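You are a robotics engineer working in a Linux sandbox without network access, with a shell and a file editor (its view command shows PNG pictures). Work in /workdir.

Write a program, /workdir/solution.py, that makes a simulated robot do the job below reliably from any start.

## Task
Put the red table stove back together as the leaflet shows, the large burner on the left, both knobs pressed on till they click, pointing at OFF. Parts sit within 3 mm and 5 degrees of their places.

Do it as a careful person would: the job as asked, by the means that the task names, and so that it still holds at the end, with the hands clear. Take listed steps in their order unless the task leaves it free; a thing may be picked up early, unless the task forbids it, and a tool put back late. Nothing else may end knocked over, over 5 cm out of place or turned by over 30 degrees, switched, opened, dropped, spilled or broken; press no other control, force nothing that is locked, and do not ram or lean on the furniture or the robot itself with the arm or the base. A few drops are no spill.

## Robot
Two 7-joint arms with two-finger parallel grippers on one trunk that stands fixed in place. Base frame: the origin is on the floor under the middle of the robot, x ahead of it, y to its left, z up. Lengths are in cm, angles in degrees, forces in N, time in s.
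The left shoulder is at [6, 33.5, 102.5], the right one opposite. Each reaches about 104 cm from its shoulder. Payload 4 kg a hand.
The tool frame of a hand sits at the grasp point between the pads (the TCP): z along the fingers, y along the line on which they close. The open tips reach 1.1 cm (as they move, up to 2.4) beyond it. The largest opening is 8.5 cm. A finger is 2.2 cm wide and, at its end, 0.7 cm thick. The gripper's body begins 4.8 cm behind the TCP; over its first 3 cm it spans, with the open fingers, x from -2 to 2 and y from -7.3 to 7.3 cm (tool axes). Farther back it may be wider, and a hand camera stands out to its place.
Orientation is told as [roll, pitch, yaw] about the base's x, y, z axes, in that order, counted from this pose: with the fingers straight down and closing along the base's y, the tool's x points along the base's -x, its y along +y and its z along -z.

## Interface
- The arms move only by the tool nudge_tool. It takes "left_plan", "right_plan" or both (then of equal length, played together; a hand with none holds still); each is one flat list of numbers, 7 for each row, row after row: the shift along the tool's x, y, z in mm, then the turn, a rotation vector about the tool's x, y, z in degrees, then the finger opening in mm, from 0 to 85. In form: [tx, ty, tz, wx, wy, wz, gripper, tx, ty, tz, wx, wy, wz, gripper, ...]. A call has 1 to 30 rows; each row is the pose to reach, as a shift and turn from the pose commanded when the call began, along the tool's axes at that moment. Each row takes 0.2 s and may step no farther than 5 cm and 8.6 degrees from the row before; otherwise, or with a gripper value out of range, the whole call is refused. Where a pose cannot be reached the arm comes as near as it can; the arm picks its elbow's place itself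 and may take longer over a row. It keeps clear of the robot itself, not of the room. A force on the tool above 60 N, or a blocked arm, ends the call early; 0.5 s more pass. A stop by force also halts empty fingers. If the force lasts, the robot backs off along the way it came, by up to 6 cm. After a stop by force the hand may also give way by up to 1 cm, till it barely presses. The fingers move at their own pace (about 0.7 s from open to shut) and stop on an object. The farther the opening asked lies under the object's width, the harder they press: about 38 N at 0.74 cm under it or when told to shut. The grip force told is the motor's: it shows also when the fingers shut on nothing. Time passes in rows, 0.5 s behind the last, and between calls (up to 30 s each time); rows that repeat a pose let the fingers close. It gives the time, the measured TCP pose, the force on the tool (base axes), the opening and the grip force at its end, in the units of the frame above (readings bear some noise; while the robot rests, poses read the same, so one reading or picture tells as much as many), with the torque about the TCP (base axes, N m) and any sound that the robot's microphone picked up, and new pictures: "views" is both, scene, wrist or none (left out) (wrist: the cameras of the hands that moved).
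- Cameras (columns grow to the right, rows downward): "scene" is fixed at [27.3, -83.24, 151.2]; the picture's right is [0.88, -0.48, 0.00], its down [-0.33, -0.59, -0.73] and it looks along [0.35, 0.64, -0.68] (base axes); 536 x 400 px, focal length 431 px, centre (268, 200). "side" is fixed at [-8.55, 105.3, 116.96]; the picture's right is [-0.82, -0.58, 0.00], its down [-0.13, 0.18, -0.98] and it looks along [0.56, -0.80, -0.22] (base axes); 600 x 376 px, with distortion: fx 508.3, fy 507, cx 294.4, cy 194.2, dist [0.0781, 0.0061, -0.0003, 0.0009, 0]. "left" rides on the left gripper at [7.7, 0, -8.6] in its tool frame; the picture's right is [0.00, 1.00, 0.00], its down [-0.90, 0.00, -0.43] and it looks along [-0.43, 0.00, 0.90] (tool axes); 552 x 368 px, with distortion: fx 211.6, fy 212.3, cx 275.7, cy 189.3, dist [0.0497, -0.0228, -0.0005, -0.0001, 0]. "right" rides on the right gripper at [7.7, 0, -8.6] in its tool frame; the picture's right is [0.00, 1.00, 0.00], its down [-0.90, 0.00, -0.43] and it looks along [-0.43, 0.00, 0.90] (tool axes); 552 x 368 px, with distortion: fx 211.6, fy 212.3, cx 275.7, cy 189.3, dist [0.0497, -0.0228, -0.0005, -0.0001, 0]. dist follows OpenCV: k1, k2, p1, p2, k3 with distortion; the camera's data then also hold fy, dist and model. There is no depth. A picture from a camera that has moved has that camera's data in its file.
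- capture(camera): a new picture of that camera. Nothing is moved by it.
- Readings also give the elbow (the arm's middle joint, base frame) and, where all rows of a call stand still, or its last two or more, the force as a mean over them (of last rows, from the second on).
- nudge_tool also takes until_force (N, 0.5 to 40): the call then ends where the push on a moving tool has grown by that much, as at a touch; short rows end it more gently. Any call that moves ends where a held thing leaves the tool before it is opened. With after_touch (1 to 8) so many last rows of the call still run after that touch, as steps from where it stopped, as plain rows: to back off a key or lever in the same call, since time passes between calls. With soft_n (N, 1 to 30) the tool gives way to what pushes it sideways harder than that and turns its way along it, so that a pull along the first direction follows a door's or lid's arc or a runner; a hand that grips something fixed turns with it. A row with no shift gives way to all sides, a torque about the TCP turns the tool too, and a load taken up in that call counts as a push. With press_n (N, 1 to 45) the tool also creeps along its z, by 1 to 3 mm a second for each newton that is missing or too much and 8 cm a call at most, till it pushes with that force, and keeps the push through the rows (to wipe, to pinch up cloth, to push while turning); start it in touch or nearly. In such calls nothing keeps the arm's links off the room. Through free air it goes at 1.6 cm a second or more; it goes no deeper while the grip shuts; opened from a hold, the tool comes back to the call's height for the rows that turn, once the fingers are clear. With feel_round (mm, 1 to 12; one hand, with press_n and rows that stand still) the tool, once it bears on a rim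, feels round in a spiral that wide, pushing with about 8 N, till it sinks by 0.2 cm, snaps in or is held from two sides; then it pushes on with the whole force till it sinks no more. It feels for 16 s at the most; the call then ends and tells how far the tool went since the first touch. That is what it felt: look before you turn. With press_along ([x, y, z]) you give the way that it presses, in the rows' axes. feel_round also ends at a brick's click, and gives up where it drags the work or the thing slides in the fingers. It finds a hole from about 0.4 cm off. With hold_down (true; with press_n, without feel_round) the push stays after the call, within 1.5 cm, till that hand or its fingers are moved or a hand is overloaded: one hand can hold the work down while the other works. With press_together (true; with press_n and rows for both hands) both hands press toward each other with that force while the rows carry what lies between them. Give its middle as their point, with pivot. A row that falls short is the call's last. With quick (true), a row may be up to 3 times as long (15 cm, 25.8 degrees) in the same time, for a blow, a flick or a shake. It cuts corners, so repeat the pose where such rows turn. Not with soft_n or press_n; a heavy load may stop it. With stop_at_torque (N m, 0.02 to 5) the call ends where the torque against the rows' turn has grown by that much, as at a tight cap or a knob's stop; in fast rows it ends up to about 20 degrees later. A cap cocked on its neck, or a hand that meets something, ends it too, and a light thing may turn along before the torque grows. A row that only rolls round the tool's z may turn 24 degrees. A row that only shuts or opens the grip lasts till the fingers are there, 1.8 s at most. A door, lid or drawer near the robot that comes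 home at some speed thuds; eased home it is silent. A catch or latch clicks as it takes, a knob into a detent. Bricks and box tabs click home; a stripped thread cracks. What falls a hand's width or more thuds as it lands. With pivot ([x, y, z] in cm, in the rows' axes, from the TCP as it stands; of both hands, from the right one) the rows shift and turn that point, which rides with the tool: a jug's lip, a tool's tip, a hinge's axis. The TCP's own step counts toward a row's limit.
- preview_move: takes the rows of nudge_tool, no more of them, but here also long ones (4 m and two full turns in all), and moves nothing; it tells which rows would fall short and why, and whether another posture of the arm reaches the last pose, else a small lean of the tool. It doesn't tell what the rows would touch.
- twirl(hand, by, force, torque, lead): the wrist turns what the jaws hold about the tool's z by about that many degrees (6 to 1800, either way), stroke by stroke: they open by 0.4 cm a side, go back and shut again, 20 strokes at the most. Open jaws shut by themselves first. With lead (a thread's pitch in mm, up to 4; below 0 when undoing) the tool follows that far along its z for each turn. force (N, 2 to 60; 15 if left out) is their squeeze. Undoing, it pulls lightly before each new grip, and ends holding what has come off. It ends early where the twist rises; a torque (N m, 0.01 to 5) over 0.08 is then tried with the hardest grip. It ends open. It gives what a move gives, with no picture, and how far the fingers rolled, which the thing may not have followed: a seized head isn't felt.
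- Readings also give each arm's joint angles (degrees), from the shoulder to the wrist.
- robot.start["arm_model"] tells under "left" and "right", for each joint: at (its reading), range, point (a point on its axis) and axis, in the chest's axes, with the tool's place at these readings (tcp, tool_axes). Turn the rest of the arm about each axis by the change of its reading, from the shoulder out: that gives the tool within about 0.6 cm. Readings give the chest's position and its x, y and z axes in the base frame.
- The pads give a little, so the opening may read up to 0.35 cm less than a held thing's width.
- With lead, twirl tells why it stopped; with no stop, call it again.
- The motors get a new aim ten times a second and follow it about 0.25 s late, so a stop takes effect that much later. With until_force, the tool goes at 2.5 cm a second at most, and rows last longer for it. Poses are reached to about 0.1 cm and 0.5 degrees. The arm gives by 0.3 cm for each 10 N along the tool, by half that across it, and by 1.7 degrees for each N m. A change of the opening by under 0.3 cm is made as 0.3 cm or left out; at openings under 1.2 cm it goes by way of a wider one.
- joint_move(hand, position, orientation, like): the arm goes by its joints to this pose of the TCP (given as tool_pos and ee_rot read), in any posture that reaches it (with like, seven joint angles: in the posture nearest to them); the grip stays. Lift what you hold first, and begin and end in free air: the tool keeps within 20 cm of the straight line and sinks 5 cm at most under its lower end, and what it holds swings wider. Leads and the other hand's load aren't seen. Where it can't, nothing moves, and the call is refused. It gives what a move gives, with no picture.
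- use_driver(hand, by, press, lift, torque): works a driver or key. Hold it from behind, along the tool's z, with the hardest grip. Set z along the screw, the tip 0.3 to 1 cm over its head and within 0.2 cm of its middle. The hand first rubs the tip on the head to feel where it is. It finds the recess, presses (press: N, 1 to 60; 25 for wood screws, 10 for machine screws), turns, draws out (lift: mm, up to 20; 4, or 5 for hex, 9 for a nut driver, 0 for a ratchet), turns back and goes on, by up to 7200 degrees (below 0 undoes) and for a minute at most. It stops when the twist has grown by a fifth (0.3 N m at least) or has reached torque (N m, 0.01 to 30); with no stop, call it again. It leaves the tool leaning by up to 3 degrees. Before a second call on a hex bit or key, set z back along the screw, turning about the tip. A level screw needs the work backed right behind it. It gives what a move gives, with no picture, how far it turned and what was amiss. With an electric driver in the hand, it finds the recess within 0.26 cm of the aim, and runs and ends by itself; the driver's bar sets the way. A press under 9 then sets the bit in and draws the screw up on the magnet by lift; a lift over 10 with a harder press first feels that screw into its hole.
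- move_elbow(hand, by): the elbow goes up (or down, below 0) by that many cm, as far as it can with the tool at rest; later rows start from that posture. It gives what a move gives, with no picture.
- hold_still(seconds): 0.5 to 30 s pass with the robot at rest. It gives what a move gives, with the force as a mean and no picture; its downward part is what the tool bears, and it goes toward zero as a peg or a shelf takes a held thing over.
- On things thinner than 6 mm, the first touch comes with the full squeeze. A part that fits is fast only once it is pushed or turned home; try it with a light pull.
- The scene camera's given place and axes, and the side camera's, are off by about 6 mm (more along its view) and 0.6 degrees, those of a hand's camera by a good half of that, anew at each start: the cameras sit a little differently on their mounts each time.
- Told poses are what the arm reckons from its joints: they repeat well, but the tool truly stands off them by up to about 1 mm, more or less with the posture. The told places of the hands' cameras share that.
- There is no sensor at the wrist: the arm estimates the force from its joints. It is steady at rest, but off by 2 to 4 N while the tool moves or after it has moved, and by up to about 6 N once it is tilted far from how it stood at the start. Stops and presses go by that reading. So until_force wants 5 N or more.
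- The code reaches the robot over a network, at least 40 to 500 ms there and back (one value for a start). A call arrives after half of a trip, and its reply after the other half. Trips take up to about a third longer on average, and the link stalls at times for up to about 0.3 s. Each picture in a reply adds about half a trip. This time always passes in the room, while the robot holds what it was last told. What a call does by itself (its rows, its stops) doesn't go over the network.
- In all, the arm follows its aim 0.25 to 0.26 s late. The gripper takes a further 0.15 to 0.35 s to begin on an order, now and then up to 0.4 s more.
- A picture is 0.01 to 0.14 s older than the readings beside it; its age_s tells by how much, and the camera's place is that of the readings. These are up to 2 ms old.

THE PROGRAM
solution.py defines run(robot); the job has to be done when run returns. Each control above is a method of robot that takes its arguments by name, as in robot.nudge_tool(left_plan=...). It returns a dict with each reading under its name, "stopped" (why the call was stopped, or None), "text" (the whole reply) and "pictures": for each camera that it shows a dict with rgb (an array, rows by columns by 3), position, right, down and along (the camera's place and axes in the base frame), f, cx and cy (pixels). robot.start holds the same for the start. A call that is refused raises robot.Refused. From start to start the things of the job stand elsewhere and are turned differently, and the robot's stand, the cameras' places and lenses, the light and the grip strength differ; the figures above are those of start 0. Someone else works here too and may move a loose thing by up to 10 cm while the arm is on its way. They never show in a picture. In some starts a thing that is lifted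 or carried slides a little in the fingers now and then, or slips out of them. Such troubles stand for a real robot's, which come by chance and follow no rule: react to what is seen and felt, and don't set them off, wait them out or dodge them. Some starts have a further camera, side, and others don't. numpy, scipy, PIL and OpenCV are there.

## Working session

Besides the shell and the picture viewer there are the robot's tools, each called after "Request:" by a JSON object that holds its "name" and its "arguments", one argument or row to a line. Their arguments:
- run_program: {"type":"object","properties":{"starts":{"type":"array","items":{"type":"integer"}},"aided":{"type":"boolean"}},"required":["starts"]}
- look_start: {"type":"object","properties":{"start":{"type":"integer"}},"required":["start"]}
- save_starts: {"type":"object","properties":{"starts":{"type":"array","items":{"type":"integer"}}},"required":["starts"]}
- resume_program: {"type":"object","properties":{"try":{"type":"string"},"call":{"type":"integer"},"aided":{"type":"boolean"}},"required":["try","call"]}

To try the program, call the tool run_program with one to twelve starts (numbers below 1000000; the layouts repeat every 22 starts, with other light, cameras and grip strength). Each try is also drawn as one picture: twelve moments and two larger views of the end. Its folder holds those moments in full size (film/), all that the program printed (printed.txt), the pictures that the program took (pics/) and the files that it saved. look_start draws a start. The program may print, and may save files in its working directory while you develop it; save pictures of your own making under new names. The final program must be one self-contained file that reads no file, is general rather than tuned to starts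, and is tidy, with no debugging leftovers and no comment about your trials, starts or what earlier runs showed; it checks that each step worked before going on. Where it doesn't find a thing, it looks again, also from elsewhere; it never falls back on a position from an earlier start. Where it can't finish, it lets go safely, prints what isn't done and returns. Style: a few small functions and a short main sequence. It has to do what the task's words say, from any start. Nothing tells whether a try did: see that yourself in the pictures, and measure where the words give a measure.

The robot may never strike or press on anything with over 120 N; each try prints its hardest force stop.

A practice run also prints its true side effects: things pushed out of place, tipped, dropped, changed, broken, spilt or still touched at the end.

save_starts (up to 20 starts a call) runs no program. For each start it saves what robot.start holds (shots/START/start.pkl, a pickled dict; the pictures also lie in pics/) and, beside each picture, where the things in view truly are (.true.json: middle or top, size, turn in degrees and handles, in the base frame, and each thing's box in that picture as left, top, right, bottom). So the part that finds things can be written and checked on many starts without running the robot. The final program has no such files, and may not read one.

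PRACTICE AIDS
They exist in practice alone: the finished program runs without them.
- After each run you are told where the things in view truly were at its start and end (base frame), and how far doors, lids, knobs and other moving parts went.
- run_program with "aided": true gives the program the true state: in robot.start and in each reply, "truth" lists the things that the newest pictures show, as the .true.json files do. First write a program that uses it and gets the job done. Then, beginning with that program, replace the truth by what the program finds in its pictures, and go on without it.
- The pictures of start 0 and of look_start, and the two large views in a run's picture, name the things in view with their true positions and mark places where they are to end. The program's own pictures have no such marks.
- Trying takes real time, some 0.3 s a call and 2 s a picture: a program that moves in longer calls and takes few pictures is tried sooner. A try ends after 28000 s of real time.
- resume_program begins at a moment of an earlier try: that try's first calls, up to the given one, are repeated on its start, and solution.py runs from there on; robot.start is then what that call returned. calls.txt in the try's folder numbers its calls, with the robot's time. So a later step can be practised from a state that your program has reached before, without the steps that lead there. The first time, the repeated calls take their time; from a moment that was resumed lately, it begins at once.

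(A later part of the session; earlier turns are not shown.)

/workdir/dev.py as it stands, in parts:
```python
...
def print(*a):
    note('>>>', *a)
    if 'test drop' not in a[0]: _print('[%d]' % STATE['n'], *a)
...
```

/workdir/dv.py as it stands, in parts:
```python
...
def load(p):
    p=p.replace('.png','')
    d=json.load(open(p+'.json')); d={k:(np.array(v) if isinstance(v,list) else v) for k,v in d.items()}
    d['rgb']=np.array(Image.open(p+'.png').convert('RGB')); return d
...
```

```bash
cd /workdir; sed -n 1230,1560p core.py
```

```text
    giver.glide(upright(-12 * outward) @ offer)
    giver.settle(stance_of(offer))
    taker.settle(stance_of(upright(3.5 * outward) @ grasp))
    if taker.follow([stance_of(grasp)], pace=0.5, until_force=12):
        raise Setback("the hands did not meet as they should")
    taker.grip(grip)
    giver.unload()
    part.turn_over()
    taker.take(part, grip)


def hand_over(cell, giver):
    """Passes a part that is held upside down to the other hand, which takes it by its top."""
    taker = cell.other(giver)
    cell.carry(giver, cell.park_stance(giver))
    cell.park(giver)
    try:
        exchange(giver, taker)
    finally:
        for arm in sorted(cell.arms, key=lambda arm: arm.load is not None):
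            if not arm.load:
                arm.set_fingers(WIDE_OPEN)
            if arm.stance[1] * arm.sign < 8:
                arm.follow([arm.stance + np.r_[12 * toward(90 * arm.sign), 0, 0, 0]], pace=2)
            arm.glide(hand_pose(cell.park_stance(arm)))
    measure_load(taker)
    return taker


def stance_for(load, goal, heading):
    """The stance near that heading which holds the part upright at the goal."""
    turn = wrap(heading - stance_of(goal @ inv(load.pose))[3])
    return stance_of(goal @ upright(0 * UP, turn - wrap(turn, load.part.kind.period)) @ inv(load.pose))


def sits(pose, goal, slack=0.3, rise=0.3):
    """Whether a part in that pose is in its place, or no more than rise over it."""
    error = inv(goal) @ pose
    return norm(error[:2, 3]) < slack and -0.3 < error[2, 3] < rise and lean_of(error) < 7


def line_up(arm, goal, heading):
    """Holds the part level, just over its place. Gives the stance in which it will be home."""
    gap = arm.load.part.kind.depth + 0.35
    measure_load(arm)
    for _ in range(3):
        arm.settle(raised(stance_for(arm.load, goal, heading), gap))
        if measure_load(arm) < 0.1:
            break
    arm.settle(raised(stance_for(arm.load, goal, heading), gap))
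    return stance_for(arm.load, goal, heading)


def insert(cell, plan, step):
    """Lowers the held part into its place, and presses it on if it has to snap. Further tries are
    aimed a little along the camera's line of sight, which is what a picture tells least well."""
    arm, goal = plan.arm, cell.goal(step)
    cell.carry(arm, stance_for(arm.load, goal, plan.place_heading))
    clear = arm.stance[2]
    sight = (apply(arm.pose, CAMERA) - goal[:3, 3]) * [1, 1, 0]
    for shift in (0, 0.16, -0.16):
        stance = line_up(arm, upright(shift * sight / norm(sight)) @ goal, plan.place_heading)
        arm.follow([raised(stance, -0.1)], pace=0.25, until_force=7)
        if arm.stance[2] - stance[2] > 0.45 * step.kind.depth:
            arm.press_down(10, 5, feel_round=4)
        measure_load(arm)
        entered = sits(arm.pose @ arm.load.pose, goal, rise=(0.75 if step.snaps else 0.5) * step.kind.depth)
        if entered and (not step.snaps or any(arm.press_down(force, 15) for force in (32, 42))):
            return
        arm.follow([np.r_[arm.stance[:2], clear, arm.stance[3:]]], pace=0.5)
    raise Setback("it did not go in")


def free_hands(cell):
    """Puts down whatever a hand still holds, opens the fingers and lifts them off."""
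    for arm in cell.arms:
        with suppress(Setback):
            if arm.load:
                put_aside(cell, arm)
        with suppress(Setback):
            if arm.load:
                arm.follow([raised(arm.stance, -10)], pace=0.5, until_force=7)
                arm.unload()
        if arm.opening < WIDE_OPEN:
            with suppress(Setback):
                arm.set_fingers(min(arm.width + 1.2, WIDE_OPEN))
            with suppress(Setback):
                arm.follow([raised(arm.stance, 7)], pace=2)


# ---------------------------------------------------------------- the job

def look_around(cell, point, distance, sides):
    """Views of a point by the nearer hand, one from each of these sides."""
    arm = min(cell.arms, key=lambda arm: norm(arm.shoulder - point))
    return [cell.look(arm, point + 0.3 * distance * toward(side), distance, arm.bearing(point), 20) for side in sides]


def is_home(cell, step):
    """Whether the step's part is seen sitting in its place."""
    goal = cell.goal(step)
    for sides in ((-90, 90), (-140, 140)):
        views = look_around(cell, goal[:3, 3] + step.kind.height * UP, 15.5, np.array(sides, float))
        pose = locate(views, step.kind.shape, goal, (0.15, 0.15, 0.5, 0.3, 0.3, 5))
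        if pose is not None and sits(pose, goal, 0.4) and abs(wrap(yaw_of(inv(goal) @ pose), step.kind.period)) < 4.5:
            return True
    return False


def lifts_to_rest(cell, part, points):
    """How far these points of a part have to rise to rest on the ground, and on what else lies there."""
    return [(floor - points[..., 2]).max(axis=-1) for floor in (cell.ground(points, -1), cell.surface(points, 0, part))]


def resting_places(cell, part, kind, leans, scatter):
    """Shifts and turns, drawn at random, that lay a part at rest with these leans round where it is thought to be."""
    random, count = np.random.default_rng(0), len(leans)
    turns = (Rotation.from_rotvec(leans[:, None] * toward(random.uniform(0, 360, count)), degrees=True)
             * Rotation.from_rotvec(random.uniform(0, kind.period, (count, 1)) * UP, degrees=True))
    scatter = np.where((leans > 0) & (leans < 60), scatter / 2, scatter)[:, None]
    feet = part.middle + scatter * random.normal(size=(count, 3)) - turns.apply(kind.height / 2 * UP)
    low, high = lifts_to_rest(cell, part, apply(make_pose(feet, turns.as_matrix()), kind.bearing_points()))
    feet[:, 2] += low + (high - low) * random.uniform(-0.6, 1, count).clip(0)
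    return np.c_[feet, turns.as_rotvec(degrees=True)]


def likely_poses(cell, views, kind, shape, places):
    """A few poses near these places, above ground, where the shape fits the edges and its colour stands out."""
    def promise(changes):
        poses = motion(changes)
        middles = upright(poses[:, :3, 3] + kind.height / 2 * poses[:, :3, 2])
        contrast = np.mean([view.colour_match(shape.face, poses) - view.colour_match(halo, middles)
                            for view in views], axis=0)
        sunk = cell.ground(middles[:, :3, 3], -1) - apply(poses, kind.bearing_points())[..., 2].min(axis=1)
        return likeness(views, shape, poses) + 0.15 * contrast - 0.5 * np.maximum(sunk - 0.1, 0)

    halo = patch(shape.face[0, 3], [kind.radius + 0.9], 0, range(0, 360, 45))
    best = fittest(promise, places, np.r_[0.3, 0.3, 0.3, 5, 5, 5], (2, 1.5, 1, 1, 0.7, 0.5, 0.3), brood=12)
    return motion(best[np.sort(np.unique(best[:, :3].round(), axis=0, return_index=True)[1])[:8]])


def ways_to_lie(cell, views, part, kind, toppled, scatter):
    """The poses, face up or toppled, in which the views may show a part of that kind, each with its evidence."""
    shape, least, most = (kind.side_view, 65, 135) if toppled else (kind.shape, -55, 80)
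    places = resting_places(cell, part, kind, np.linspace(least, most, 30000).clip(0), scatter)
    for start in likely_poses(cell, views, kind, shape, places):
        pose = locate(views, shape, start, (0.25, 0.25, 0.15, 4, 4, 8), span=180, draws=800)
        if pose is None or not least - 3 < lean_of(pose) < most + 5:
            continue
        if shape.telltale is not None and likeness(views, Shape(shape.telltale, shape.face), pose[None])[0] < 0.15:
            continue
        ground = cell.ground(pose[:3, 3])
        if abs(pose[2, 3] - ground) < 0.8 and lean_of(pose) < 15:
            flat = locate(views, shape, upright(np.r_[pose[:2, 3], ground], yaw_of(pose)), lying(0.2), draws=800)
            if flat is not None:
                yield 1.25 * evidence(views, shape, flat), Part(kind, flat)
        low, high = lifts_to_rest(cell, part, apply(pose, kind.bearing_points()))
        if pose[2, 3] > ground + 0.1 and low < 0.5 and high > -0.6:
            weight = evidence(views, shape, pose) + toppled * max(0, evidence(views, kind.shape, pose)) / 2
            yield weight, Part(kind, upright(max(low, -0.08) * UP) @ pose)


def likeliest_way(cell, views, part, scatter):
    """How the views most likely show a part near where it is thought to be, and the evidence for it."""
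    others = [other for other in cell.parts()
              if other is not part and (other in cell.loose or other.kind.name == part.kind.name)]
    best = 0, part
    for toppled, kind in product((False, True), filter(None, (part.kind, part.kind.other_side))):
        if not toppled or (kind.side_view and best[0] < PLAINLY_SEEN):
            for weight, way in ways_to_lie(cell, views, part, kind, toppled, scatter):
                if weight > best[0] and all(norm(way.middle - other.middle) > 1.3 for other in others):
                    best = weight, way
    return best


def views_from_outside(cell, part, turn):
    """Three views of where a part is thought to be, from the side that is away from the stove."""
    x, y, _ = apply(inv(cell.stove), part.middle)
    outward = yaw_of(cell.stove) + (90 * np.sign(y) if abs(y) - STOVE_HALF[1] > -x - STOVE_HALF[0] else 180)
    point = np.r_[part.middle[:2], cell.ground(part.middle) + part.kind.height]
    return look_around(cell, point, 17 + part.kind.radius, outward + turn + np.array([-70, 0, 70]))


def search(cell, part, turn):
    """Looks for a part round where it was. Where it is not plainly seen, the best guess gets a second look."""
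    last_known = part.kind, part.pose
    for enough, side, scatter in ((PLAINLY_SEEN, turn, 4 + 0.4 * part.kind.radius), (FAIRLY_SEEN, 15 - turn / 2, 1.2)):
        weight, way = likeliest_way(cell, views_from_outside(cell, part, side), part, scatter)
        part.kind, part.pose, part.in_doubt = way.kind, way.pose, weight < enough
        if not HARDLY_SEEN < weight < enough:
            break
    if part.in_doubt:
        part.kind, part.pose = last_known


def find(cell, step, turn):
    """The loose part for this step. One that is in doubt is looked for where it was, then everywhere."""
    def choice():
        return max((part for part in cell.loose if part.kind.name == step.kind.name), default=None,
                   key=lambda part: (part.in_doubt, part.pose[1, 3] * step.spot[1]))

    for everywhere in (False, True):
        if everywhere:
            survey(cell)
        part = choice()
        if part and part.in_doubt:
            search(cell, part, turn + 40 * everywhere)
        if part and not part.in_doubt:
            return part
    raise Setback("it was not found")


def set_right(cell, part):
    """Puts a part that has fallen over, or is in the way, upright on the table."""
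    if part.kind.upside_down and lean_of(part.pose) > 45:
        part.turn_over()
    tilts = range(5, 46, 5) if part.kind.upside_down else range(-115, 150, 8)
    plan = choose_plan(cell, part, part.kind.turning_grips or part.kind.grips, [part.pose], tilts)
    pick_up(cell, plan, part)
    put_aside(cell, hand_over(cell, plan.arm) if part.kind.upside_down else plan.arm)
    part.in_doubt = True
    cell.park(plan.arm)


def bring_nearer(cell, part, plan):
    """Moves a part that is hard to take to its goal to a handier spot. Gives the plan from there on."""
    spots = [upright(spot, yaw_of(plan.goal)) for spot in handy_spots(cell, part, (part.middle + plan.goal[:3, 3]) / 2)]
    if not spots or plan.cost <= AWKWARD:
        return plan
    detour = choose_plan(cell, part, part.kind.turning_grips or part.kind.grips, spots)
    if detour.cost > plan.cost - 60:
        return plan
    pick_up(cell, detour, part)
    swing = detour.place_heading - detour.pick_heading
    set_down(cell, detour.arm, upright(detour.goal[:3, 3], yaw_of(part.pose) + swing))
    return choose_plan(cell, part, part.kind.grips, [plan.goal])


def put_on(cell, step, part):
    """One try at putting the part in its place."""
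    if not step.snaps and sits(part.pose, cell.goal(step), 0.15) and is_home(cell, step):
        return
    plan = bring_nearer(cell, part, choose_plan(cell, part, step.kind.grips, [cell.goal(step)]))
    if norm((part.pose - plan.goal)[:2, 3]) > 2 * part.kind.radius + 2:
        aim_at(cell, plan, step)
    pick_up(cell, plan, part)
    insert(cell, plan, step)
    let_go(plan.arm)
    if not is_home(cell, step):
        raise Setback("it does not sit right")


def to_be_moved(cell, step, part):
    """The step's part if it has fallen over, or else another loose part that lies on the step's place, or None."""
    if part.kind.upside_down or lean_of(part.pose) > STEEP:
        return part
    return next((other for other in cell.loose if other is not part and not other.in_doubt
                 and other.overlaps(cell.goal(step), step.kind.radius)), None)


def knocked_off(cell, step, part):
    """The last step on the same burner if its part is no longer home, or None. One that is covered is not checked."""
    for lower in [other for other in cell.placed if other.spot is step.spot and other.kind.level > 0][-1:]:
        placed = cell.placed[lower]
        covered = part.overlaps(placed.pose, lower.kind.radius) and part.pose[2, 3] > placed.middle[2]
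        if not covered and not is_home(cell, lower):
            return lower
    return None


def attempt(cell, step):
    """One go at a step: it puts the part on, or first sets right what an earlier setback has upset."""
    count, part = cell.attempts[step], None
    if count == ATTEMPTS:
        raise GiveUp(f"the {step.name} could not be put on")
    cell.attempts[step] += 1
    try:
        part = find(cell, step, turn=40 * (count % 3 - 1))
        if stray := to_be_moved(cell, step, part):
            print(f"{step.name}: setting the {stray.kind.name} upright on the table first")
            set_right(cell, part := stray)
        elif count and (lower := knocked_off(cell, step, part)):
            print(f"{step.name}: the {lower.name} has come off; putting it back first")
            cell.loose.append(Part(lower.kind, cell.placed.pop(lower).pose, in_doubt=True))
        else:
            put_on(cell, step, part)
            cell.loose.remove(part)
            cell.placed[step] = Part(step.kind, cell.goal(step))
    except Setback as setback:
        print(f"{step.name}: {setback}; looking again")
        free_hands(cell)
        if part:
            part.in_doubt = True


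def get_ready(cell):
    """Unfolds the arms, finds the stove and calibrates the hand cameras on it."""
    views = []
    for arm in cell.arms:
        arm.unfold()
    for arm in cell.arms:
        view = arm.view()
        balance_colours(arm, view)
        views.append(arm.redrawn(view))
    find_stove(cell, views)
    for arm in cell.arms:
        calibrate(cell, arm)


def stand_back(cell):
    free_hands(cell)
    for arm in cell.arms:
        with suppress(Setback):
            if cell.stove is not None:
                cell.park(arm)


def run(robot):
    cell = Cell(robot, leaflet_steps())
    try:
        get_ready(cell)
        while cell.steps_left():
            attempt(cell, cell.steps_left()[0])
    except (GiveUp, Setback) as reason:
        print(f"Stopping: {reason}")
    stand_back(cell)
    left = [step.name for step in cell.steps_left()]
    print("Not done: " + ", ".join(left) if left else "The stove is together.")
```

```bash
cd /workdir; cat dev.py; cat mk.sh; cat lg.sh; cat q1.py; cat mp.py
```

```text
# ================= dev hooks (not part of the final program)
import pickle, time, sys
np.set_printoptions(precision=2, suppress=True, linewidth=200)
LOG = dict(views=[], fits=[], calls=[], truth=[])
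LINES = []
STATE = dict(truth=[], n=0, t=0)
_print = print
def note(*a):
    open('live.txt', 'a').write('[%d %.0fs] ' % (STATE['n'], STATE['t']) + ' '.join(str(x) for x in a) + '\n')
    LINES.append('[%d %.0fs] ' % (STATE['n'], STATE['t']) + ' '.join(str(x) for x in a))
def print(*a):
    note('>>>', *a)
    if 'test drop' not in a[0]: _print('[%d]' % STATE['n'], *a)
class Spy:
    def __init__(s, robot): s._r = robot; s.start = robot.start; s.Refused = robot.Refused
    def __getattr__(s, name):
        def call(**kw):
            w0 = time.time(); r = getattr(s._r, name)(**kw); STATE[name] = STATE.get(name, 0) + time.time() - w0; STATE['n'] += 1; STATE['t'] = r.get('time', STATE['t'])
            tr = r.get('truth')
            if tr:
                tr = tr['things'] if isinstance(tr, dict) else tr; names = {t['name'] for t in tr}
                STATE['truth'] = tr + [t for t in STATE['truth'] if t['name'] not in names or ('knob' in t['name'] and sum(u['name'] == t['name'] for u in tr) < 2 and min(norm(np.array(u['centre']) - t['centre']) for u in tr if u['name'] == t['name']) > 5)]
                STATE['truth'] = STATE['truth'][:22]
            if name == 'joint_move': note('  swing', kw['hand'], np.round(kw['position']), np.round(r[kw['hand'] + '_joint angles']))
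            if name == 'nudge_tool' and sys._getframe(2).f_code.co_name == 'glide':
                h = [k for k in kw if 'plan' in k][0][:-5]; note('  glide', h, np.round(r[h + '_tool_pos'], 1), np.round(r[h + '_joint angles']), r[h + '_elbow'])
            ex = [l for l in r['text'].split('\n') if l and not l.startswith(('left_', 'right_', 'chest', 'time')) and 'joints allow' not in l]
            opts = {k: v for k, v in kw.items() if 'plan' not in k and k != 'press_along'}
            if name == 'move_elbow': ex = ['ELBOW']
            if ex and name != 'capture': note('  text', opts, [e[:95] for e in ex])
            LOG['calls'].append((name, kw, {k: v for k, v in r.items() if k not in ('pictures', 'truth')}))
            return r
        return call
_vi = View.__init__
def _view_init(s, picture, mount, balance, hidden):
    _vi(s, picture, mount, balance, hidden); s.id = len(LOG['views'])
    LOG['views'].append(dict(position=picture['position'], along=picture['along'], mount=mount, balance=balance, hidden=hidden, truth=STATE['truth'], call=STATE['n']))
View.__init__ = _view_init
def _kinds(): return list(dict.fromkeys(k for s in _steps() for k in (s.kind, s.kind.other_side) if k))
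_steps, _attempt, _left = leaflet_steps, attempt, Cell.steps_left
SKIPPED = []
Cell.steps_left = lambda s: [x for x in _left(s) if sys._getframe(1).f_code.co_name != 'run' or x not in SKIPPED]
def attempt(cell, step):
    if any(w in step.name for w in __SKIP__ + DROP.get('skip', [])): return SKIPPED.append(step)
    if not DROP.get('full') and DROP.get('only') and DROP['only'] not in step.kind.name and not (DROP['only'] in ('crown', 'cap') and 'cup' in step.name) and not (DROP['only'] == 'cap' and 'crown' in step.name) and not (DROP['only'] == 'support' and 'ring' in step.name): return SKIPPED.append(step)
    try: _attempt(cell, step)
    except GiveUp as e:
        if not DROP['on']: raise
        print('GAVE UP %s' % e); SKIPPED.append(step)
def _name(shape):
    for k in _kinds():
        if k.shape is shape: return k.name + '^' * k.upside_down, k
    for n, s in SEATS.items():
        if s is shape: return n + ' seat', None
    return 'rim', None
def _true(kind, p):
    c = [t for t in STATE['truth'] if (kind.name in t['name'] and not (kind is KNOB and 'bezel' in t['name']))]
    return min(c, key=lambda t: norm(np.array(t['centre']) - p)) if c else None
def _err(kind, pose):
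    mid = apply(pose, UP * kind.height / 2); t = _true(kind, mid)
    if t is None: return ''
    off = {90: 45, 360: 90}.get(kind.period, 0)
    return 'err %s yaw %.1f lean %.1f/%s' % (mid - t['centre'], wrap(yaw_of(pose) - t['yaw'] - off, kind.period), lean_of(pose), t['tilt'])
_fit, _locate, _last = fit, locate, []
def fit(*a):
    r = _fit(*a); _last.append(r); return r
def locate(views, shape, guess, spread, pivot=None, span=20, **kw):
    del _last[:]; r = _locate(views, shape, guess, spread, pivot, span, **kw)
    p, share, _ = max(_last, key=lambda x: x[1] + (r is not None and x[0] is r)); name, kind = _name(shape); who = sys._getframe(1).f_code.co_name.replace('measure_load', 'in_hand')
    sc = likeness(views, shape, p[None])[0]; col = views[0].colour_match(shape.face, p)
    LOG['fits'].append(dict(views=[v.id for v in views], name=name, shape=(shape.rims, shape.face, shape.spokes, shape.marks), pose=p, share=share, spread=spread, pivot=pivot, span=span, kw=kw, who=who, score=sc, guess=guess, ok=r is not None))
    if who not in ('sightings', 'ways_to_lie'):
        note('  fit', who, name, 'v%d' % views[0].id, 'sc %.2f sh %.2f col %.1f' % (sc, share, col), 'mv', (p - guess)[:3, 3], _err(kind, p) if kind else '', '' if r is not None else 'NONE')
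    return r
def _wrap(name, show):
    f = globals()[name]
    def g(*a, **k):
        t0 = time.process_time(); r = f(*a, **k); show(r, time.process_time() - t0, *a); return r
    globals()[name] = g
_wrap('calibrate', lambda r, t, cell, arm: note('calib', arm.side, arm.mount, cell.stove[:3, 3], '%.2f' % yaw_of(cell.stove), arm.balance))
_wrap('survey', lambda r, t, cell, *a: note('survey %.1fs' % t, cell.leaflet, len(cell.loose), [(p.kind.name, p.pose[:3, 3].round(1).tolist(), _err(p.kind, p.pose)) for p in cell.loose if _true(p.kind, p.pose[:3, 3]) is None or norm(apply(p.pose, UP * p.kind.height / 2) - _true(p.kind, p.pose[:3, 3])['centre']) > .4]))
_wrap('choose_plan', lambda p, t, cell, part, *a: note('PLAN', part.kind.name, 'cost %.0f' % p.cost, p.arm.side, 'tilt', p.tilt, 'h %.0f->%.0f' % (p.pick_heading, p.place_heading), 'roll', p.grip.roll, '%.1fs' % t))
_wrap('search', lambda r, t, cell, part, *a: note('  search %.0fs' % t, part.kind.name, 'DOUBT' if part.in_doubt else 'UD'[1 - part.kind.upside_down], _err(part.kind, part.pose), part.middle))
_wrap('exchange', lambda r, t, g, a: note('  exchanged', a.width, a.reading[a.side + '_contact_force'], g.reading[g.side + '_contact_force']))
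_wrap('aim_at', lambda g, t, cell, plan, step: note('  aim', (cell.goal(step) - plan.goal)[:3, 3]))
_follow = Arm.follow
def _f(s, stances, pace=4.0, **o):
    r = _follow(s, stances, pace, **o); e = s.stance - stances[-1]
    if (o and r) or norm(e[:3]) > .4 or norm(e[3:]) > 1.5: note('  follow', sys._getframe(1).f_code.co_name, o, 'off', e, 'F', s.reading[s.side + '_contact_force'], 'w', s.width)
    return r
Arm.follow = _f
DROP = dict(on=__DROP__, armed=None, rng=np.random.default_rng(__SEED__), done=set())
def _drop(arm):
    part = arm.load.part; grip = arm.load.grip; DROP['armed'] = None; DROP['done'].add(DROP['step']); arm.unload(); arm.set_fingers(grip.opening)
    note('DROP', part.kind.name, part.pose[:3, 3]); raise Setback('test drop')
def _edge_drop(cell, step, part):
    rng = np.random.default_rng([__SEED__, len(DROP['done']), int(abs(part.pose[0, 3]))]); r = part.kind.radius; h = STOVE_HALF + rng.uniform(0.1, 0.8 * r)
    feet = [np.array([-h[0], y, 0]) for y in np.arange(-19, 20, 2.) if r > 4 or rng.random() < .5] + [np.array([x, s * h[1], 0]) for x in np.arange(-9, 8, 2.) for s in (-1, 1)]
    feet = apply(cell.stove, np.array(feet))
    gap = [min(min(norm(f[:2] - p.pose[:2, 3]) - p.kind.radius - r for p in cell.parts() if p is not part), 3) - 0.02 * norm(f - part.pose[:3, 3]) for f in feet]
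    goal = upright(feet[np.argmax(gap)], yaw_of(part.pose))
    plan = choose_plan(cell, part, part.kind.turning_grips or part.kind.grips, [goal]); arm = plan.arm
    pick_up(cell, plan, part)
    cell.carry(arm, stance_of(upright(goal[:3, 3], yaw_of(part.pose) + plan.place_heading - plan.pick_heading) @ inv(arm.load.pose)))
    _drop(arm)
_put_on, _line_up, _carry = put_on, line_up, Cell.carry
def put_on(cell, step, part):
    DROP['step'] = step
    if DROP.get('knock') and DROP['knock'][0] in step.name and step not in DROP['done']:
        lower = [o for o in cell.placed if o.spot is step.spot][-1]; real = cell.placed[lower]; pose = real.pose.copy()
        rng = np.random.default_rng([__SEED__, int(abs(part.pose[0, 3]))]); to = upright(rng.uniform(5, 10) * toward(rng.uniform(110, 250))) @ pose
        plan = choose_plan(cell, real, real.kind.grips, [pose]); pick_up(cell, plan, real)
        plan.arm.follow([plan.arm.stance + np.r_[(to - pose)[:3, 3], 0, 0, 0]], pace=1); plan.arm.unload(); plan.arm.set_fingers(plan.grip.opening); plan.arm.follow([raised(plan.arm.stance, 5)])
        real.pose = pose; note('KNOCKED', lower.name)
        if not DROP['knock'][1]: DROP['done'].add(step); raise Setback('test drop')
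        DROP['armed'] = 'hover'
        return _put_on(cell, step, part)
    if DROP.get('only', '') not in step.kind.name: return _put_on(cell, step, part)
    if DROP['on'] == 2 and step not in DROP['done']: _edge_drop(cell, step, part)
    if DROP['on'] and step not in DROP['done'] and not DROP['armed']:
        DROP['rng'] = np.random.default_rng([__SEED__, len(DROP['done']), int(abs(part.pose[0, 3]))]); DROP['armed'] = DROP['rng'].choice(['carry', 'carry', 'carry', 'hover'])
    return _put_on(cell, step, part)
def line_up(arm, goal, heading):
    r = _line_up(arm, goal, heading)
    if DROP['armed'] == 'hover': _drop(arm)
    return r
def _f2(s, stances, pace=4.0, **o):
    if DROP['armed'] == 'carry' and sys._getframe(1).f_code.co_name == 'carry':
        path = np.array([s.stance, *stances]); m = np.r_[0, np.cumsum(norm(np.diff(path[:, :3], axis=0), axis=1) + 1e-6)]
        cut = np.linspace(0, DROP['rng'].random() ** .6 * m[-1], 60)[1:]
        _follow(s, list(np.transpose([np.interp(cut, m, c) for c in path.T])), pace); _drop(s)
    r = _follow(s, stances, pace, **o); e = s.stance - stances[-1]
    if (o and r) or norm(e[:3]) > .4 or norm(e[3:]) > 1.5: note('  follow', sys._getframe(1).f_code.co_name, o, 'off', e, 'F', s.reading[s.side + '_contact_force'], 'w', s.width)
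    return r
Arm.follow = _f2
_ALL = _kinds()
class _P(pickle.Pickler):
    def persistent_id(s, o): return _ALL.index(o) if isinstance(o, Kind) else 'robot' if isinstance(o, Spy) else o.__name__ if isinstance(o, type) and globals().get(o.__name__) is o and o.__name__ != 'Rotation' else None
def _dump(cell):
    for a in cell.arms: a.reading = {k: v for k, v in a.reading.items() if k not in ('pictures', 'truth')}
    _P(open('state_%d.pkl' % STATE['n'], 'wb')).dump((cell, DROP, STATE['truth']))
def _load(robot, path):
    u = pickle.Unpickler(open(path, 'rb')); u.persistent_load = lambda i: robot if i == 'robot' else globals()[i] if isinstance(i, str) else _ALL[i]
    cell, drop, STATE['truth'] = u.load(); DROP['done'] = drop['done']; STATE['n'] = int(path.split('_')[-1][:-4]); return cell
_find = find
def find(cell, *a, **k):
    if STATE['n'] > STATE.setdefault('n0', STATE['n']) + DROP.get('cap', 330 if DROP['on'] else __CAP__): raise GiveUp('dev cap')
    _dump(cell); return _find(cell, *a, **k)
_run = run
if __RESUME__:
    def _run(robot):
        global Cell, get_ready
        cell = _load(robot, '/workdir/runs/' + __RESUME__); cell.steps, steps = cell.steps_left(), cell.steps
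        Cell, get_ready = lambda *a: cell, lambda cell: None
        _run0(robot)
_run0 = run
def run(robot):
    w0 = time.time()
    import os; note('cwd', os.getcwd())
    if DROP['on'] == 9:
        n = int(os.getcwd().rstrip('/').split('start')[-1]) if 'start' in os.getcwd() else 0
        DROP['on'], DROP['only'] = (2, ('ring', 'cup', 'crown', 'cap', 'support', 'bezel', 'knob')[n % 10 % 7]) if n >= 1000 else (0, '')
        if n >= 4000: DROP.update(on=0, only='', cap=700, full=True, knock=(('cap', 'support')[n % 2], n // 2 % 2), skip=['bezel', 'knob'] + ['support'] * (n % 2 == 0))
        elif n >= 3000: DROP.update(on=1, only='', cap=1000, full=True)
        elif n >= 2000: DROP.update(on=2, only='knob', cap=680, full=True)
    try: _run(Spy(robot))
    finally:
        note('wall %.0f cpu %.0f' % (time.time() - w0, time.process_time()), {k: round(v) for k, v in STATE.items() if k not in ('truth', 'n', 't', 'n0')})
        open('log.txt', 'w').write('\n'.join(LINES) + '\n'); pickle.dump(LOG, open('log.pkl', 'wb'))
#!/bin/bash
# mk.sh [drop 0/1/2] [seed] [skip list] [resume state: 021_start5/state_12.pkl]
cd /workdir; (cat core.py; sed "s/__DROP__/${1:-0}/g; s/__CAP__/${CAP:-620}/g; s/__SEED__/${2:-0}/g; s/__SKIP__/${3:-[]}/g; s#__RESUME__#'$4'#g" dev.py) > solution.py; python3 -c "import solution"
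#!/bin/bash
# lg.sh run from to
awk -F'[][ ]' -v a=$2 -v b=$3 '$2>=a && $2<=b' runs/$1/log.txt | sed 's/burner //; s/drip //; s/yaw -\?0.0 //; s/np.float64//g; s/  */ /g' | cut -c1-${4:-190}
import pickle,sys,numpy as np
from core import *
np.set_printoptions(precision=1,suppress=True,linewidth=200)
L=pickle.load(open('runs/%s/log.pkl'%sys.argv[1],'rb'))
class R: start=None
for i in range(int(sys.argv[2]),int(sys.argv[3])+1):
    name,kw,r=L['calls'][i-1]; prev=[c[2] for c in L['calls'][:i-1] if 'right_ee_rot' in c[2]][-1]
    for side in('left','right'):
        if side+'_plan' in kw:
            a=Arm(R,side); a.reading=prev; p0=a.pose
            rows=np.array(kw[side+'_plan']).reshape(-1,7)
            st=np.array([stance_of(p0@motion(np.r_[x[:3]/10,x[3:6]])) for x in rows])
            a.reading=r
            print(i,side,len(rows),'from',stance_of(p0),'to',st[-1],'got',a.stance,'J',np.array(r[side+'_joint angles']),'E',r[side+'_elbow'])
            if 'out of reach' in r['text']:
                print([l for l in r['text'].split('\n') if 'reach' in l]); print(np.c_[st,a.strain(st)])
import sys,glob,cv2,numpy as np
from PIL import Image
run,a,b,out=sys.argv[1],int(sys.argv[2]),int(sys.argv[3]),sys.argv[4]
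w=int(sys.argv[5]) if len(sys.argv)>5 else 330
fs=[f for f in sorted(glob.glob(f'runs/{run}/pics/*.png')) if a<=int(f.split('/')[-1].split('_')[0])<=b]
ims=[]
for f in fs:
    im=np.array(Image.open(f).convert('RGB')); im=cv2.resize(im,(w,int(w*2/3)),interpolation=cv2.INTER_AREA)
    cv2.putText(im,f.split('/')[-1][:-4],(3,12),0,0.45,(255,255,0),1,cv2.LINE_AA); ims.append(im)
c=1320//w; h=ims[0].shape[0]; W=np.zeros((h*((len(ims)+c-1)//c),w*c,3),np.uint8)
for k,i in enumerate(ims): W[k//c*h:k//c*h+h,k%c*w:k%c*w+w]=i
Image.fromarray(W).save(out)
```

```bash
cd /workdir; ls runs | grep 031; ./lg.sh 031_start4003 375 395; python3 q1.py 031_start4003 383 390; echo; ./lg.sh 031_start4002 330 420 | head -90
```

```text
031_start1003
031_start4000
031_start4001
031_start4002
031_start4003
031_start604
031_start607
031_start612
031_start613
031_start614
031_start615
[378 803s] search 10s large pan support D err [ 0.02 -0.02 0.06] yaw 0.3 lean 0.0/0 [60.82 43.98 76.76]
[382 819s] fit is_home large cap v130 sc 0.54 sh 0.89 col 0.9 mv [-0.05 0.03 -0.01] err [ 0.01 -0.02 -0. ] lean 0.0/0 
[382 819s] PLAN large pan support cost 7 left tilt 15 h -30->-45 roll 0 0.2s
[384 822s] fit aim_at rim v132 sc 0.78 sh 1.00 col 0.9 mv [ 0.02 -0.11 0. ] 
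[384 822s] aim [-0.06 -0.01 0. ]
[386 826s] fit measure_part large pan support v133 sc 0.56 sh 0.93 col 0.9 mv [0.06 0.02 0. ] err [0.08 0. 0.06] yaw 0.4 lean 0.0/0 
[387 828s] text {} ['stops so far: 1, the hardest at 60 N', 'stopped in row 4 (left hand): the force on the tool passed its limit at 60 N (the readings are ']
[387 828s] >>> large pan support: stopped in row 4 (left hand): the force on the tool passed its limit at 60 N (the readings are from after the stop); the commanded pose is now the measured 
[388 830s] text {} ['stops so far: 1, the hardest at 60 N']
[389 832s] text {} ['stops so far: 1, the hardest at 60 N']
[390 834s] text {} ['stops so far: 1, the hardest at 60 N']
[391 836s] text {} ['stops so far: 1, the hardest at 60 N']
[392 838s] text {} ['stops so far: 1, the hardest at 60 N']
[393 840s] text {} ['stops so far: 1, the hardest at 60 N']
[395 843s] text {} ['stops so far: 1, the hardest at 60 N']
383 left 7 from [ 72.8  11.8  89.4 -21.6  20.1  -0.1] to [ 73.    9.2  86.4 -45.1  15.    0. ] got [ 73.    9.3  86.4 -45.1  15.1   0.1] J [  7.6  56.7 -22.5  54.6  14.2  57.6  20.7] E [40.8, 29.0, 125.79]
385 left 14 from [ 73.    9.3  86.4 -45.1  15.1   0.1] to [ 56.3  46.6  84.7 -29.7  15.    0. ] got [ 56.2  46.5  84.8 -29.8  15.1   0.3] J [-40.2  38.7 -28.   98.9  10.2  35.9  41.4] E [25.49, 50.31, 135.49]
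387 left 4 from [ 56.2  46.5  84.8 -29.8  15.1   0.3] to [ 55.9  46.8  81.7 -29.6  15.    0. ] got [ 55.9  46.8  82.  -29.5  14.7  -0.2] J [-39.6  41.4 -26.6 100.3  11.   32.3  41.1] E [26.9, 51.09, 134.2]
388 left 3 from [ 55.9  46.8  82.  -29.5  14.7  -0.2] to [ 55.8  46.8  82.  -29.5  14.7  -0.2] got [ 55.9  46.8  82.  -29.4  14.7  -0.1] J [-39.6  41.4 -26.6 100.2  11.   32.4  41.1] E [26.9, 51.09, 134.2]
389 left 7 from [ 55.9  46.8  82.  -29.4  14.7  -0.1] to [ 55.9  46.8  89.  -29.4  14.7  -0.1] got [ 55.9  46.9  89.  -29.4  14.7  -0.1] J [-41.7  35.  -29.5  96.1   8.1  42.7  42.2] E [23.41, 49.3, 137.11]
390 right 3 from [ 56.  -48.  104.   -9.9  19.7   0. ] to [ 56.  -48.  104.   -9.9  19.7   0. ] got [ 56.  -48.  104.   -9.9  19.7   0. ] J [-20.5  16.6  -2.6  91.4  -2.6  52.6   9.5] E [17.09, -37.7, 142.8]

[333 752s] fit is_home large cap v120 sc 0.58 sh 0.91 col 0.9 mv [ 0.01 0.17 -0.04] err [ 0.04 -0.02 -0.04] lean 0.0/0 
[333 752s] PLAN small crown cost 0 right tilt 15 h 15->15 roll 0 0.6s
[336 761s] fit measure_part small crown v122 sc 0.53 sh 0.97 col 0.9 mv [-0.02 0.05 0. ] err [ 0.04 -0.09 0.05] lean 0.0/0 
[341 771s] fit in_hand small crown v123 sc 0.59 sh 0.98 col 1.0 mv [-0.01 -0.1 0.02] err [ 0.04 -0.08 0. ] lean 0.3/0 
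[344 778s] KNOCKED small crown
[344 778s] PLAN small cap cost 1 right tilt 15 h 30->15 roll 0 0.6s
[346 780s] fit aim_at small crown v124 sc 0.13 sh 0.75 col 0.0 mv [ 0.03 -0.29 0. ] err [2.7 6.89 2.15] lean 0.0/9 
[346 780s] aim [ 0.06 -0.23 0. ]
[348 784s] fit measure_part small cap v125 sc 0.67 sh 1.00 col 0.7 mv [-0.1 -0.06 0. ] err [ 0.1 -0.07 0. ] lean 0.0/0 
[354 795s] fit in_hand small cap v126 sc 0.66 sh 1.00 col 0.9 mv [-0.04 -0.02 -0.04] err [ 0.06 -0.02 -0.05] lean 0.4/0 
[356 802s] fit in_hand small cap v127 sc 0.57 sh 0.97 col 0.9 mv [-0.08 0.05 -0.05] err [ 0.05 -0.1 -0.04] lean 1.1/1 
[358 804s] fit in_hand small cap v128 sc 0.63 sh 1.00 col 0.9 mv [-0.02 0.02 -0.05] err [ 0.08 -0.1 -0.07] lean 0.8/2 
[360 809s] DROP small cap [ 76.85 -15.83 84.41]
[360 809s] >>> small cap: test drop; looking again
[374 841s] search 26s small cap D err [ 0.09 -0.08 -0.04] lean 4.8/0 [ 76.79 -15.88 82.96]
[378 859s] fit is_home small crown v135 sc 0.09 sh 0.60 col 0.0 mv [-0.29 -0.13 -0.36] err [2.47 7.03 1.79] lean 0.0/9 NONE
[382 864s] fit is_home small crown v137 sc 0.09 sh 0.48 col 0.0 mv [-0.04 -0.21 -0.98] err [2.72 6.95 1.17] lean 0.0/9 NONE
[382 864s] >>> small cap: the small burner crown has come off; putting it back first
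[388 872s] search 19s small crown D err [ 0.06 -0.07 0.05] lean 10.8/9 [ 74.16 -22.87 81.05]
[388 872s] >>> small crown: setting the small burner cap upright on the table first
[388 872s] PLAN small cap cost 4 right tilt 13 h -5->10 roll 0 1.9s
[390 895s] fit measure_part small cap v142 sc 0.72 sh 1.00 col 0.8 mv [-0.03 -0.01 0. ] err [ 0.05 -0.08 -0.04] lean 4.8/0 
[395 906s] text {} ['stopped in row 3 (right hand): the held thing left the tool; the commanded pose is now the meas']
[395 906s] >>> small crown: stopped in row 3 (right hand): the held thing left the tool; the commanded pose is now the measured one; looking again
[401 916s] fit is_home small cup v143 sc 0.16 sh 0.58 col 0.6 mv [0.16 0.03 0.62] err [0.21 0. 0.62] lean 0.1/0 NONE
[405 921s] fit is_home small cup v145 sc 0.14 sh 0.51 col 0.4 mv [-0.02 0.18 0.91] err [0.04 0.16 0.92] lean 0.0/0 NONE
[405 921s] >>> small crown: the small burner cup has come off; putting it back first
[417 957s] search 43s small cup DOUBT err [ 0.06 -0.02 0. ] lean 0.0/0 [ 76.86 -15.62 81.6 ]
[419 988s] follow travel {} off [ 0.46 -0.05 -0.02 0.8 -0.2 0. ] F [1.8, 0.7, -0.1] w 8.53
```

```bash
cd /workdir; grep -h "feel_round" runs/03[01]_start*/log.txt runs/02[89]_start*/log.txt | cut -c1-330 | head -60; grep -n "large cap\|large burner cap" runs/031_start614/log.txt | cut -c1-200 | head -30
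```

```text
[209 412s]   text {'press_n': 10, 'feel_round': 4} ['the left tool went since the first touch: [0.02, -0.36, -0.05]']
[211 474s]   text {'press_n': 10, 'feel_round': 4} ['the left tool went since the first touch: [-0.04, 0.12, -0.01]']
65:[186 356s] PLAN large burner cap cost 4 left tilt 20 h -30->-30 roll 0 0.8s
68:[191 367s]   fit measure_part large burner cap v73 sc 0.73 sh 1.00 col 1.0 mv [-0.   -0.06  0.  ] err [ 0.02 -0.01  0.02] yaw -0.0 lean 0.0/0 
69:[197 377s]   fit in_hand large burner cap v74 sc 0.63 sh 0.97 col 1.0 mv [-0.04 -0.08 -0.05] err [-0.07 -0.06 -0.07] yaw -0.0 lean 0.6/0 
70:[199 383s]   fit in_hand large burner cap v75 sc 0.54 sh 0.97 col 1.0 mv [ 0.  -0.1  0. ] err [-0.03 -0.08 -0.06] yaw -0.0 lean 1.2/0 
71:[201 385s]   fit in_hand large burner cap v76 sc 0.64 sh 0.97 col 1.0 mv [ 0.17 -0.14  0.19] err [ 0.21 -0.14  0.22] yaw 0.0 lean 2.1/1 
72:[203 387s]   fit in_hand large burner cap v77 sc 0.63 sh 0.97 col 1.0 mv [ 0.   -0.11 -0.02] err [-0.01 -0.02 -0.08] yaw -0.0 lean 3.0/3 
73:[206 391s]   fit in_hand large burner cap v78 sc 0.62 sh 0.97 col 1.0 mv [ 0.14 -0.14  0.17] err [ 0.22 -0.15  0.22] yaw 0.0 lean 3.0/0 
77:[210 412s]   fit in_hand large burner cap v79 sc 0.58 sh 0.92 col 1.0 mv [ 0.02 -0.11  0.04] err [ 0.   -0.05  0.  ] yaw -0.0 lean 2.7/1 
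79:[216 421s]   fit is_home large burner cap v80 sc 0.59 sh 0.95 col 1.0 mv [-0.03 -0.26 -0.06] err [ 0.03 -0.01 -0.04] yaw 0.0 lean 0.0/0 
```

```bash
cd /workdir; ls runs/031_start4003/pics | tail -12; python3 - <<'E'
import pickle,numpy as np,sys
sys.argv=['x']
L=pickle.load(open('runs/031_start4003/log.pkl','rb'))
for i in (385,387,388):
    n,kw,r=L['calls'][i-1]; print(i,n,np.array(kw['left_plan']).reshape(-1,7).round(1)); print(r['text'][:900])
for t in L['views'][133]['truth']: print(t['name'],t['centre'],t.get('size'),t['yaw'],t['tilt'])
E
python3 mp.py 031_start4003 386 386 tmp/a.png 660
```

```text
591_right.json
591_right.png
593_right.json
593_right.png
595_right.json
595_right.png
598_right.json
598_right.png
602_right.json
602_right.png
604_right.json
604_right.png
385 nudge_tool [[-8.000e-01 -1.300e+00 -9.800e+00  0.000e+00 -0.000e+00 -1.000e-01
   8.500e+01]
 [-2.300e+01 -8.900e+00 -5.100e+00  2.000e-01 -0.000e+00 -9.000e-01
   8.500e+01]
 [-5.800e+01 -2.250e+01 -1.300e+01  6.000e-01 -0.000e+00 -2.300e+00
   8.500e+01]
 [-9.300e+01 -3.610e+01 -2.080e+01  1.000e+00 -0.000e+00 -3.700e+00
   8.500e+01]
 [-1.281e+02 -4.970e+01 -2.860e+01  1.300e+00 -0.000e+00 -5.100e+00
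   8.500e+01]
 [-1.631e+02 -6.330e+01 -3.640e+01  1.700e+00 -1.000e-01 -6.500e+00
   8.500e+01]
 [-1.982e+02 -7.690e+01 -4.430e+01  2.100e+00 -1.000e-01 -7.900e+00
   8.500e+01]
 [-2.332e+02 -9.050e+01 -5.210e+01  2.400e+00 -1.000e-01 -9.300e+00
   8.500e+01]
 [-2.682e+02 -1.041e+02 -5.990e+01  2.800e+00 -1.000e-01 -1.070e+01
   8.500e+01]
 [-3.033e+02 -1.177e+02 -6.770e+01  3.200e+00 -1.000e-01 -1.210e+01
   8.500e+01]
 [-3.383e+02 -1.313e+02 -7.560e+01  3.500e+00 -1.000e-01 -1.350e+01
   8.500e+01]
 [-3.617e+02 -1.403e+02 -8.080e+01  3.800e+00 -1.000e-01 -1.440e+01
   8.500e+01]
 [-3.734e+02 -1.448e+02 -8.340e+01  3.900e+00 -1.000e-01 -1.490e+01
   8.500e+01]
 [-3.734e+02 -1.448e+02 -8.340e+01  3.900e+00 -1.000e-01 -1.490e+01
   8.500e+01]]
time: 825.8
left_tool_pos: [56.19, 46.51, 84.85]
left_ee_rot: [-0.3, 15.1, 150.1]
left_contact_force: [0.9, -0.6, 0.7]
left_ft_torque: [0.22, 0.24, 0.15]
left_gripper_width: 8.53
left_grip_force: 0.1
left_joint angles: [-40.2, 38.7, -28.0, 98.9, 10.2, 35.9, 41.4]
left_elbow: [25.49, 50.31, 135.49]
right_tool_pos: [56.0, -47.99, 103.99]
right_ee_rot: [0.0, 19.7, 170.1]
right_contact_force: [1.0, -1.5, -1.9]
right_ft_torque: [-0.02, -0.1, -0.09]
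right_gripper_width: 4.99
right_grip_force: 0.0
right_joint angles: [-20.5, 16.6, -2.6, 91.4, -2.6, 52.6, 9.5]
right_elbow: [17.09, -37.7, 142.8]
left joints allow a turn about the tool's z of: [180.0, -270.0]
chest position: [0.01, 0.01, 102.49]
chest axes: [[1.0, 0.0001, 0.0], [-0.0001, 1.0, 0.0], [0.0, 0.0, 1.0]]
387 nudge_tool [[ -3.3  -0.3   7.9  -0.1  -0.   -0.1  26. ]
 [-10.2  -1.2  21.5  -0.2  -0.1  -0.3  26. ]
 [-12.5  -1.2  29.8  -0.2  -0.1  -0.3  26. ]
 [-12.5  -1.2  29.8  -0.2  -0.1  -0.3  26. ]]
time: 828.1
left_tool_pos: [55.85, 46.75, 82.0]
left_ee_rot: [0.2, 14.7, 150.6]
left_contact_force: [0.4, 0.9, -1.0]
left_ft_torque: [-0.17, 0.19, 0.31]
left_gripper_width: 2.57
left_grip_force: 0.0
left_joint angles: [-39.6, 41.4, -26.6, 100.3, 11.0, 32.3, 41.1]
left_elbow: [26.9, 51.09, 134.2]
right_tool_pos: [55.99, -48.0, 103.99]
right_ee_rot: [0.0, 19.7, 170.1]
right_contact_force: [1.3, -1.2, -1.8]
right_ft_torque: [0.08, -0.08, -0.16]
right_gripper_width: 4.99
right_grip_force: 0.2
right_joint angles: [-20.5, 16.6, -2.6, 91.4, -2.6, 52.6, 9.5]
right_elbow: [17.09, -37.7, 142.8]
left joints allow a turn about the tool's z of: [180.0, -280.0]
chest position: [0.01, 0.01, 102.49]
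chest axes: [[1.0, 0.0, 0.0], [0.0, 1.0, 0.0], [0.0, 0.0, 1.0]]
stops so far: 1, the hardest at 60 N
stopped in row 4 (left hand): the force on the tool passed its limit at 60 N (the readings are from after 
388 nudge_tool [[-0.   0.   0.   0.  -0.  -0.  37.7]
 [-0.   0.   0.   0.  -0.  -0.  37.7]
 [-0.   0.   0.   0.  -0.  -0.  37.7]]
time: 829.7
left_tool_pos: [55.9, 46.76, 82.05]
left_ee_rot: [0.1, 14.7, 150.6]
left_contact_force: [0.1, 0.5, -0.8]
left_mean force: [0.12, 0.71, -0.92]
left_ft_torque: [-0.16, 0.12, 0.33]
left_gripper_width: 3.75
left_grip_force: 0.2
left_joint angles: [-39.6, 41.4, -26.6, 100.2, 11.0, 32.4, 41.1]
left_elbow: [26.9, 51.09, 134.2]
right_tool_pos: [55.99, -48.0, 103.99]
right_ee_rot: [0.0, 19.7, 170.1]
right_contact_force: [1.2, -1.2, -1.9]
right_mean force: [1.28, -1.26, -1.84]
right_ft_torque: [0.09, -0.07, -0.16]
right_gripper_width: 4.99
right_grip_force: 0.0
right_joint angles: [-20.5, 16.6, -2.6, 91.4, -2.6, 52.6, 9.5]
right_elbow: [17.09, -37.7, 142.8]
left joints allow a turn about the tool's z of: [180.0, -280.0]
chest position: [0.01, 0.01, 102.49]
chest axes: [[1.0, 0.0, 0.0], [0.0, 1.0, 0.0], [0.0, 0.0, 1.0]]
stops so far: 1, the hardest at 60 N
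large drip ring [76.7, 5.4, 80.6] [13.4, 13.4, 1.2] 37.0 0
large burner cup [76.8, 5.4, 81.6] [5.4, 5.4, 2.8] 141.0 0
large burner crown [76.8, 5.4, 83.1] [5.8, 5.8, 1.7] 69.0 0
large burner cap [76.7, 5.5, 84.0] [5.4, 5.4, 1.2] -81.0 0
large pan support [60.8, 44.0, 76.7] [11.8, 11.8, 5.5] 15.0 0
stove knob bezel [64.7, 25.0, 74.4] [4.4, 4.4, 0.8] -161.0 0
small drip ring [76.8, -15.5, 80.6] [11.8, 11.8, 1.2] -1.0 0
small burner cup [76.8, -15.5, 81.6] [4.4, 4.4, 2.8] -95.0 0
small burner crown [76.8, -15.5, 83.1] [4.8, 4.8, 1.7] -24.0 0
small burner cap [76.8, -15.5, 84.0] [4.4, 4.4, 1.2] -106.0 0
small pan support [78.0, -36.6, 76.7] [10.6, 10.6, 5.5] 165.0 0
stove knob bezel [88.7, -48.7, 74.4] [4.4, 4.4, 0.8] 24.0 0
black stove knob [56.0, 27.0, 75.2] [3.4, 3.4, 2.5] 49.0 0
black stove knob [56.4, -42.8, 75.2] [3.4, 3.4, 2.5] 133.0 0
red table stove [74.0, -5.0, 77.9] [41.0, 23.0, 7.8] -90.0 0
leaflet [100.4, -6.4, 87.3] [42.0, 19.3, 26.5] -89.0 0Traceback (most recent call last):
  File "/workdir/mp.py", line 10, in <module>
    c=1320//w; h=ims[0].shape[0]; W=np.zeros((h*((len(ims)+c-1)//c),w*c,3),np.uint8)
                 ~~~^^^
IndexError: list index out of range
```

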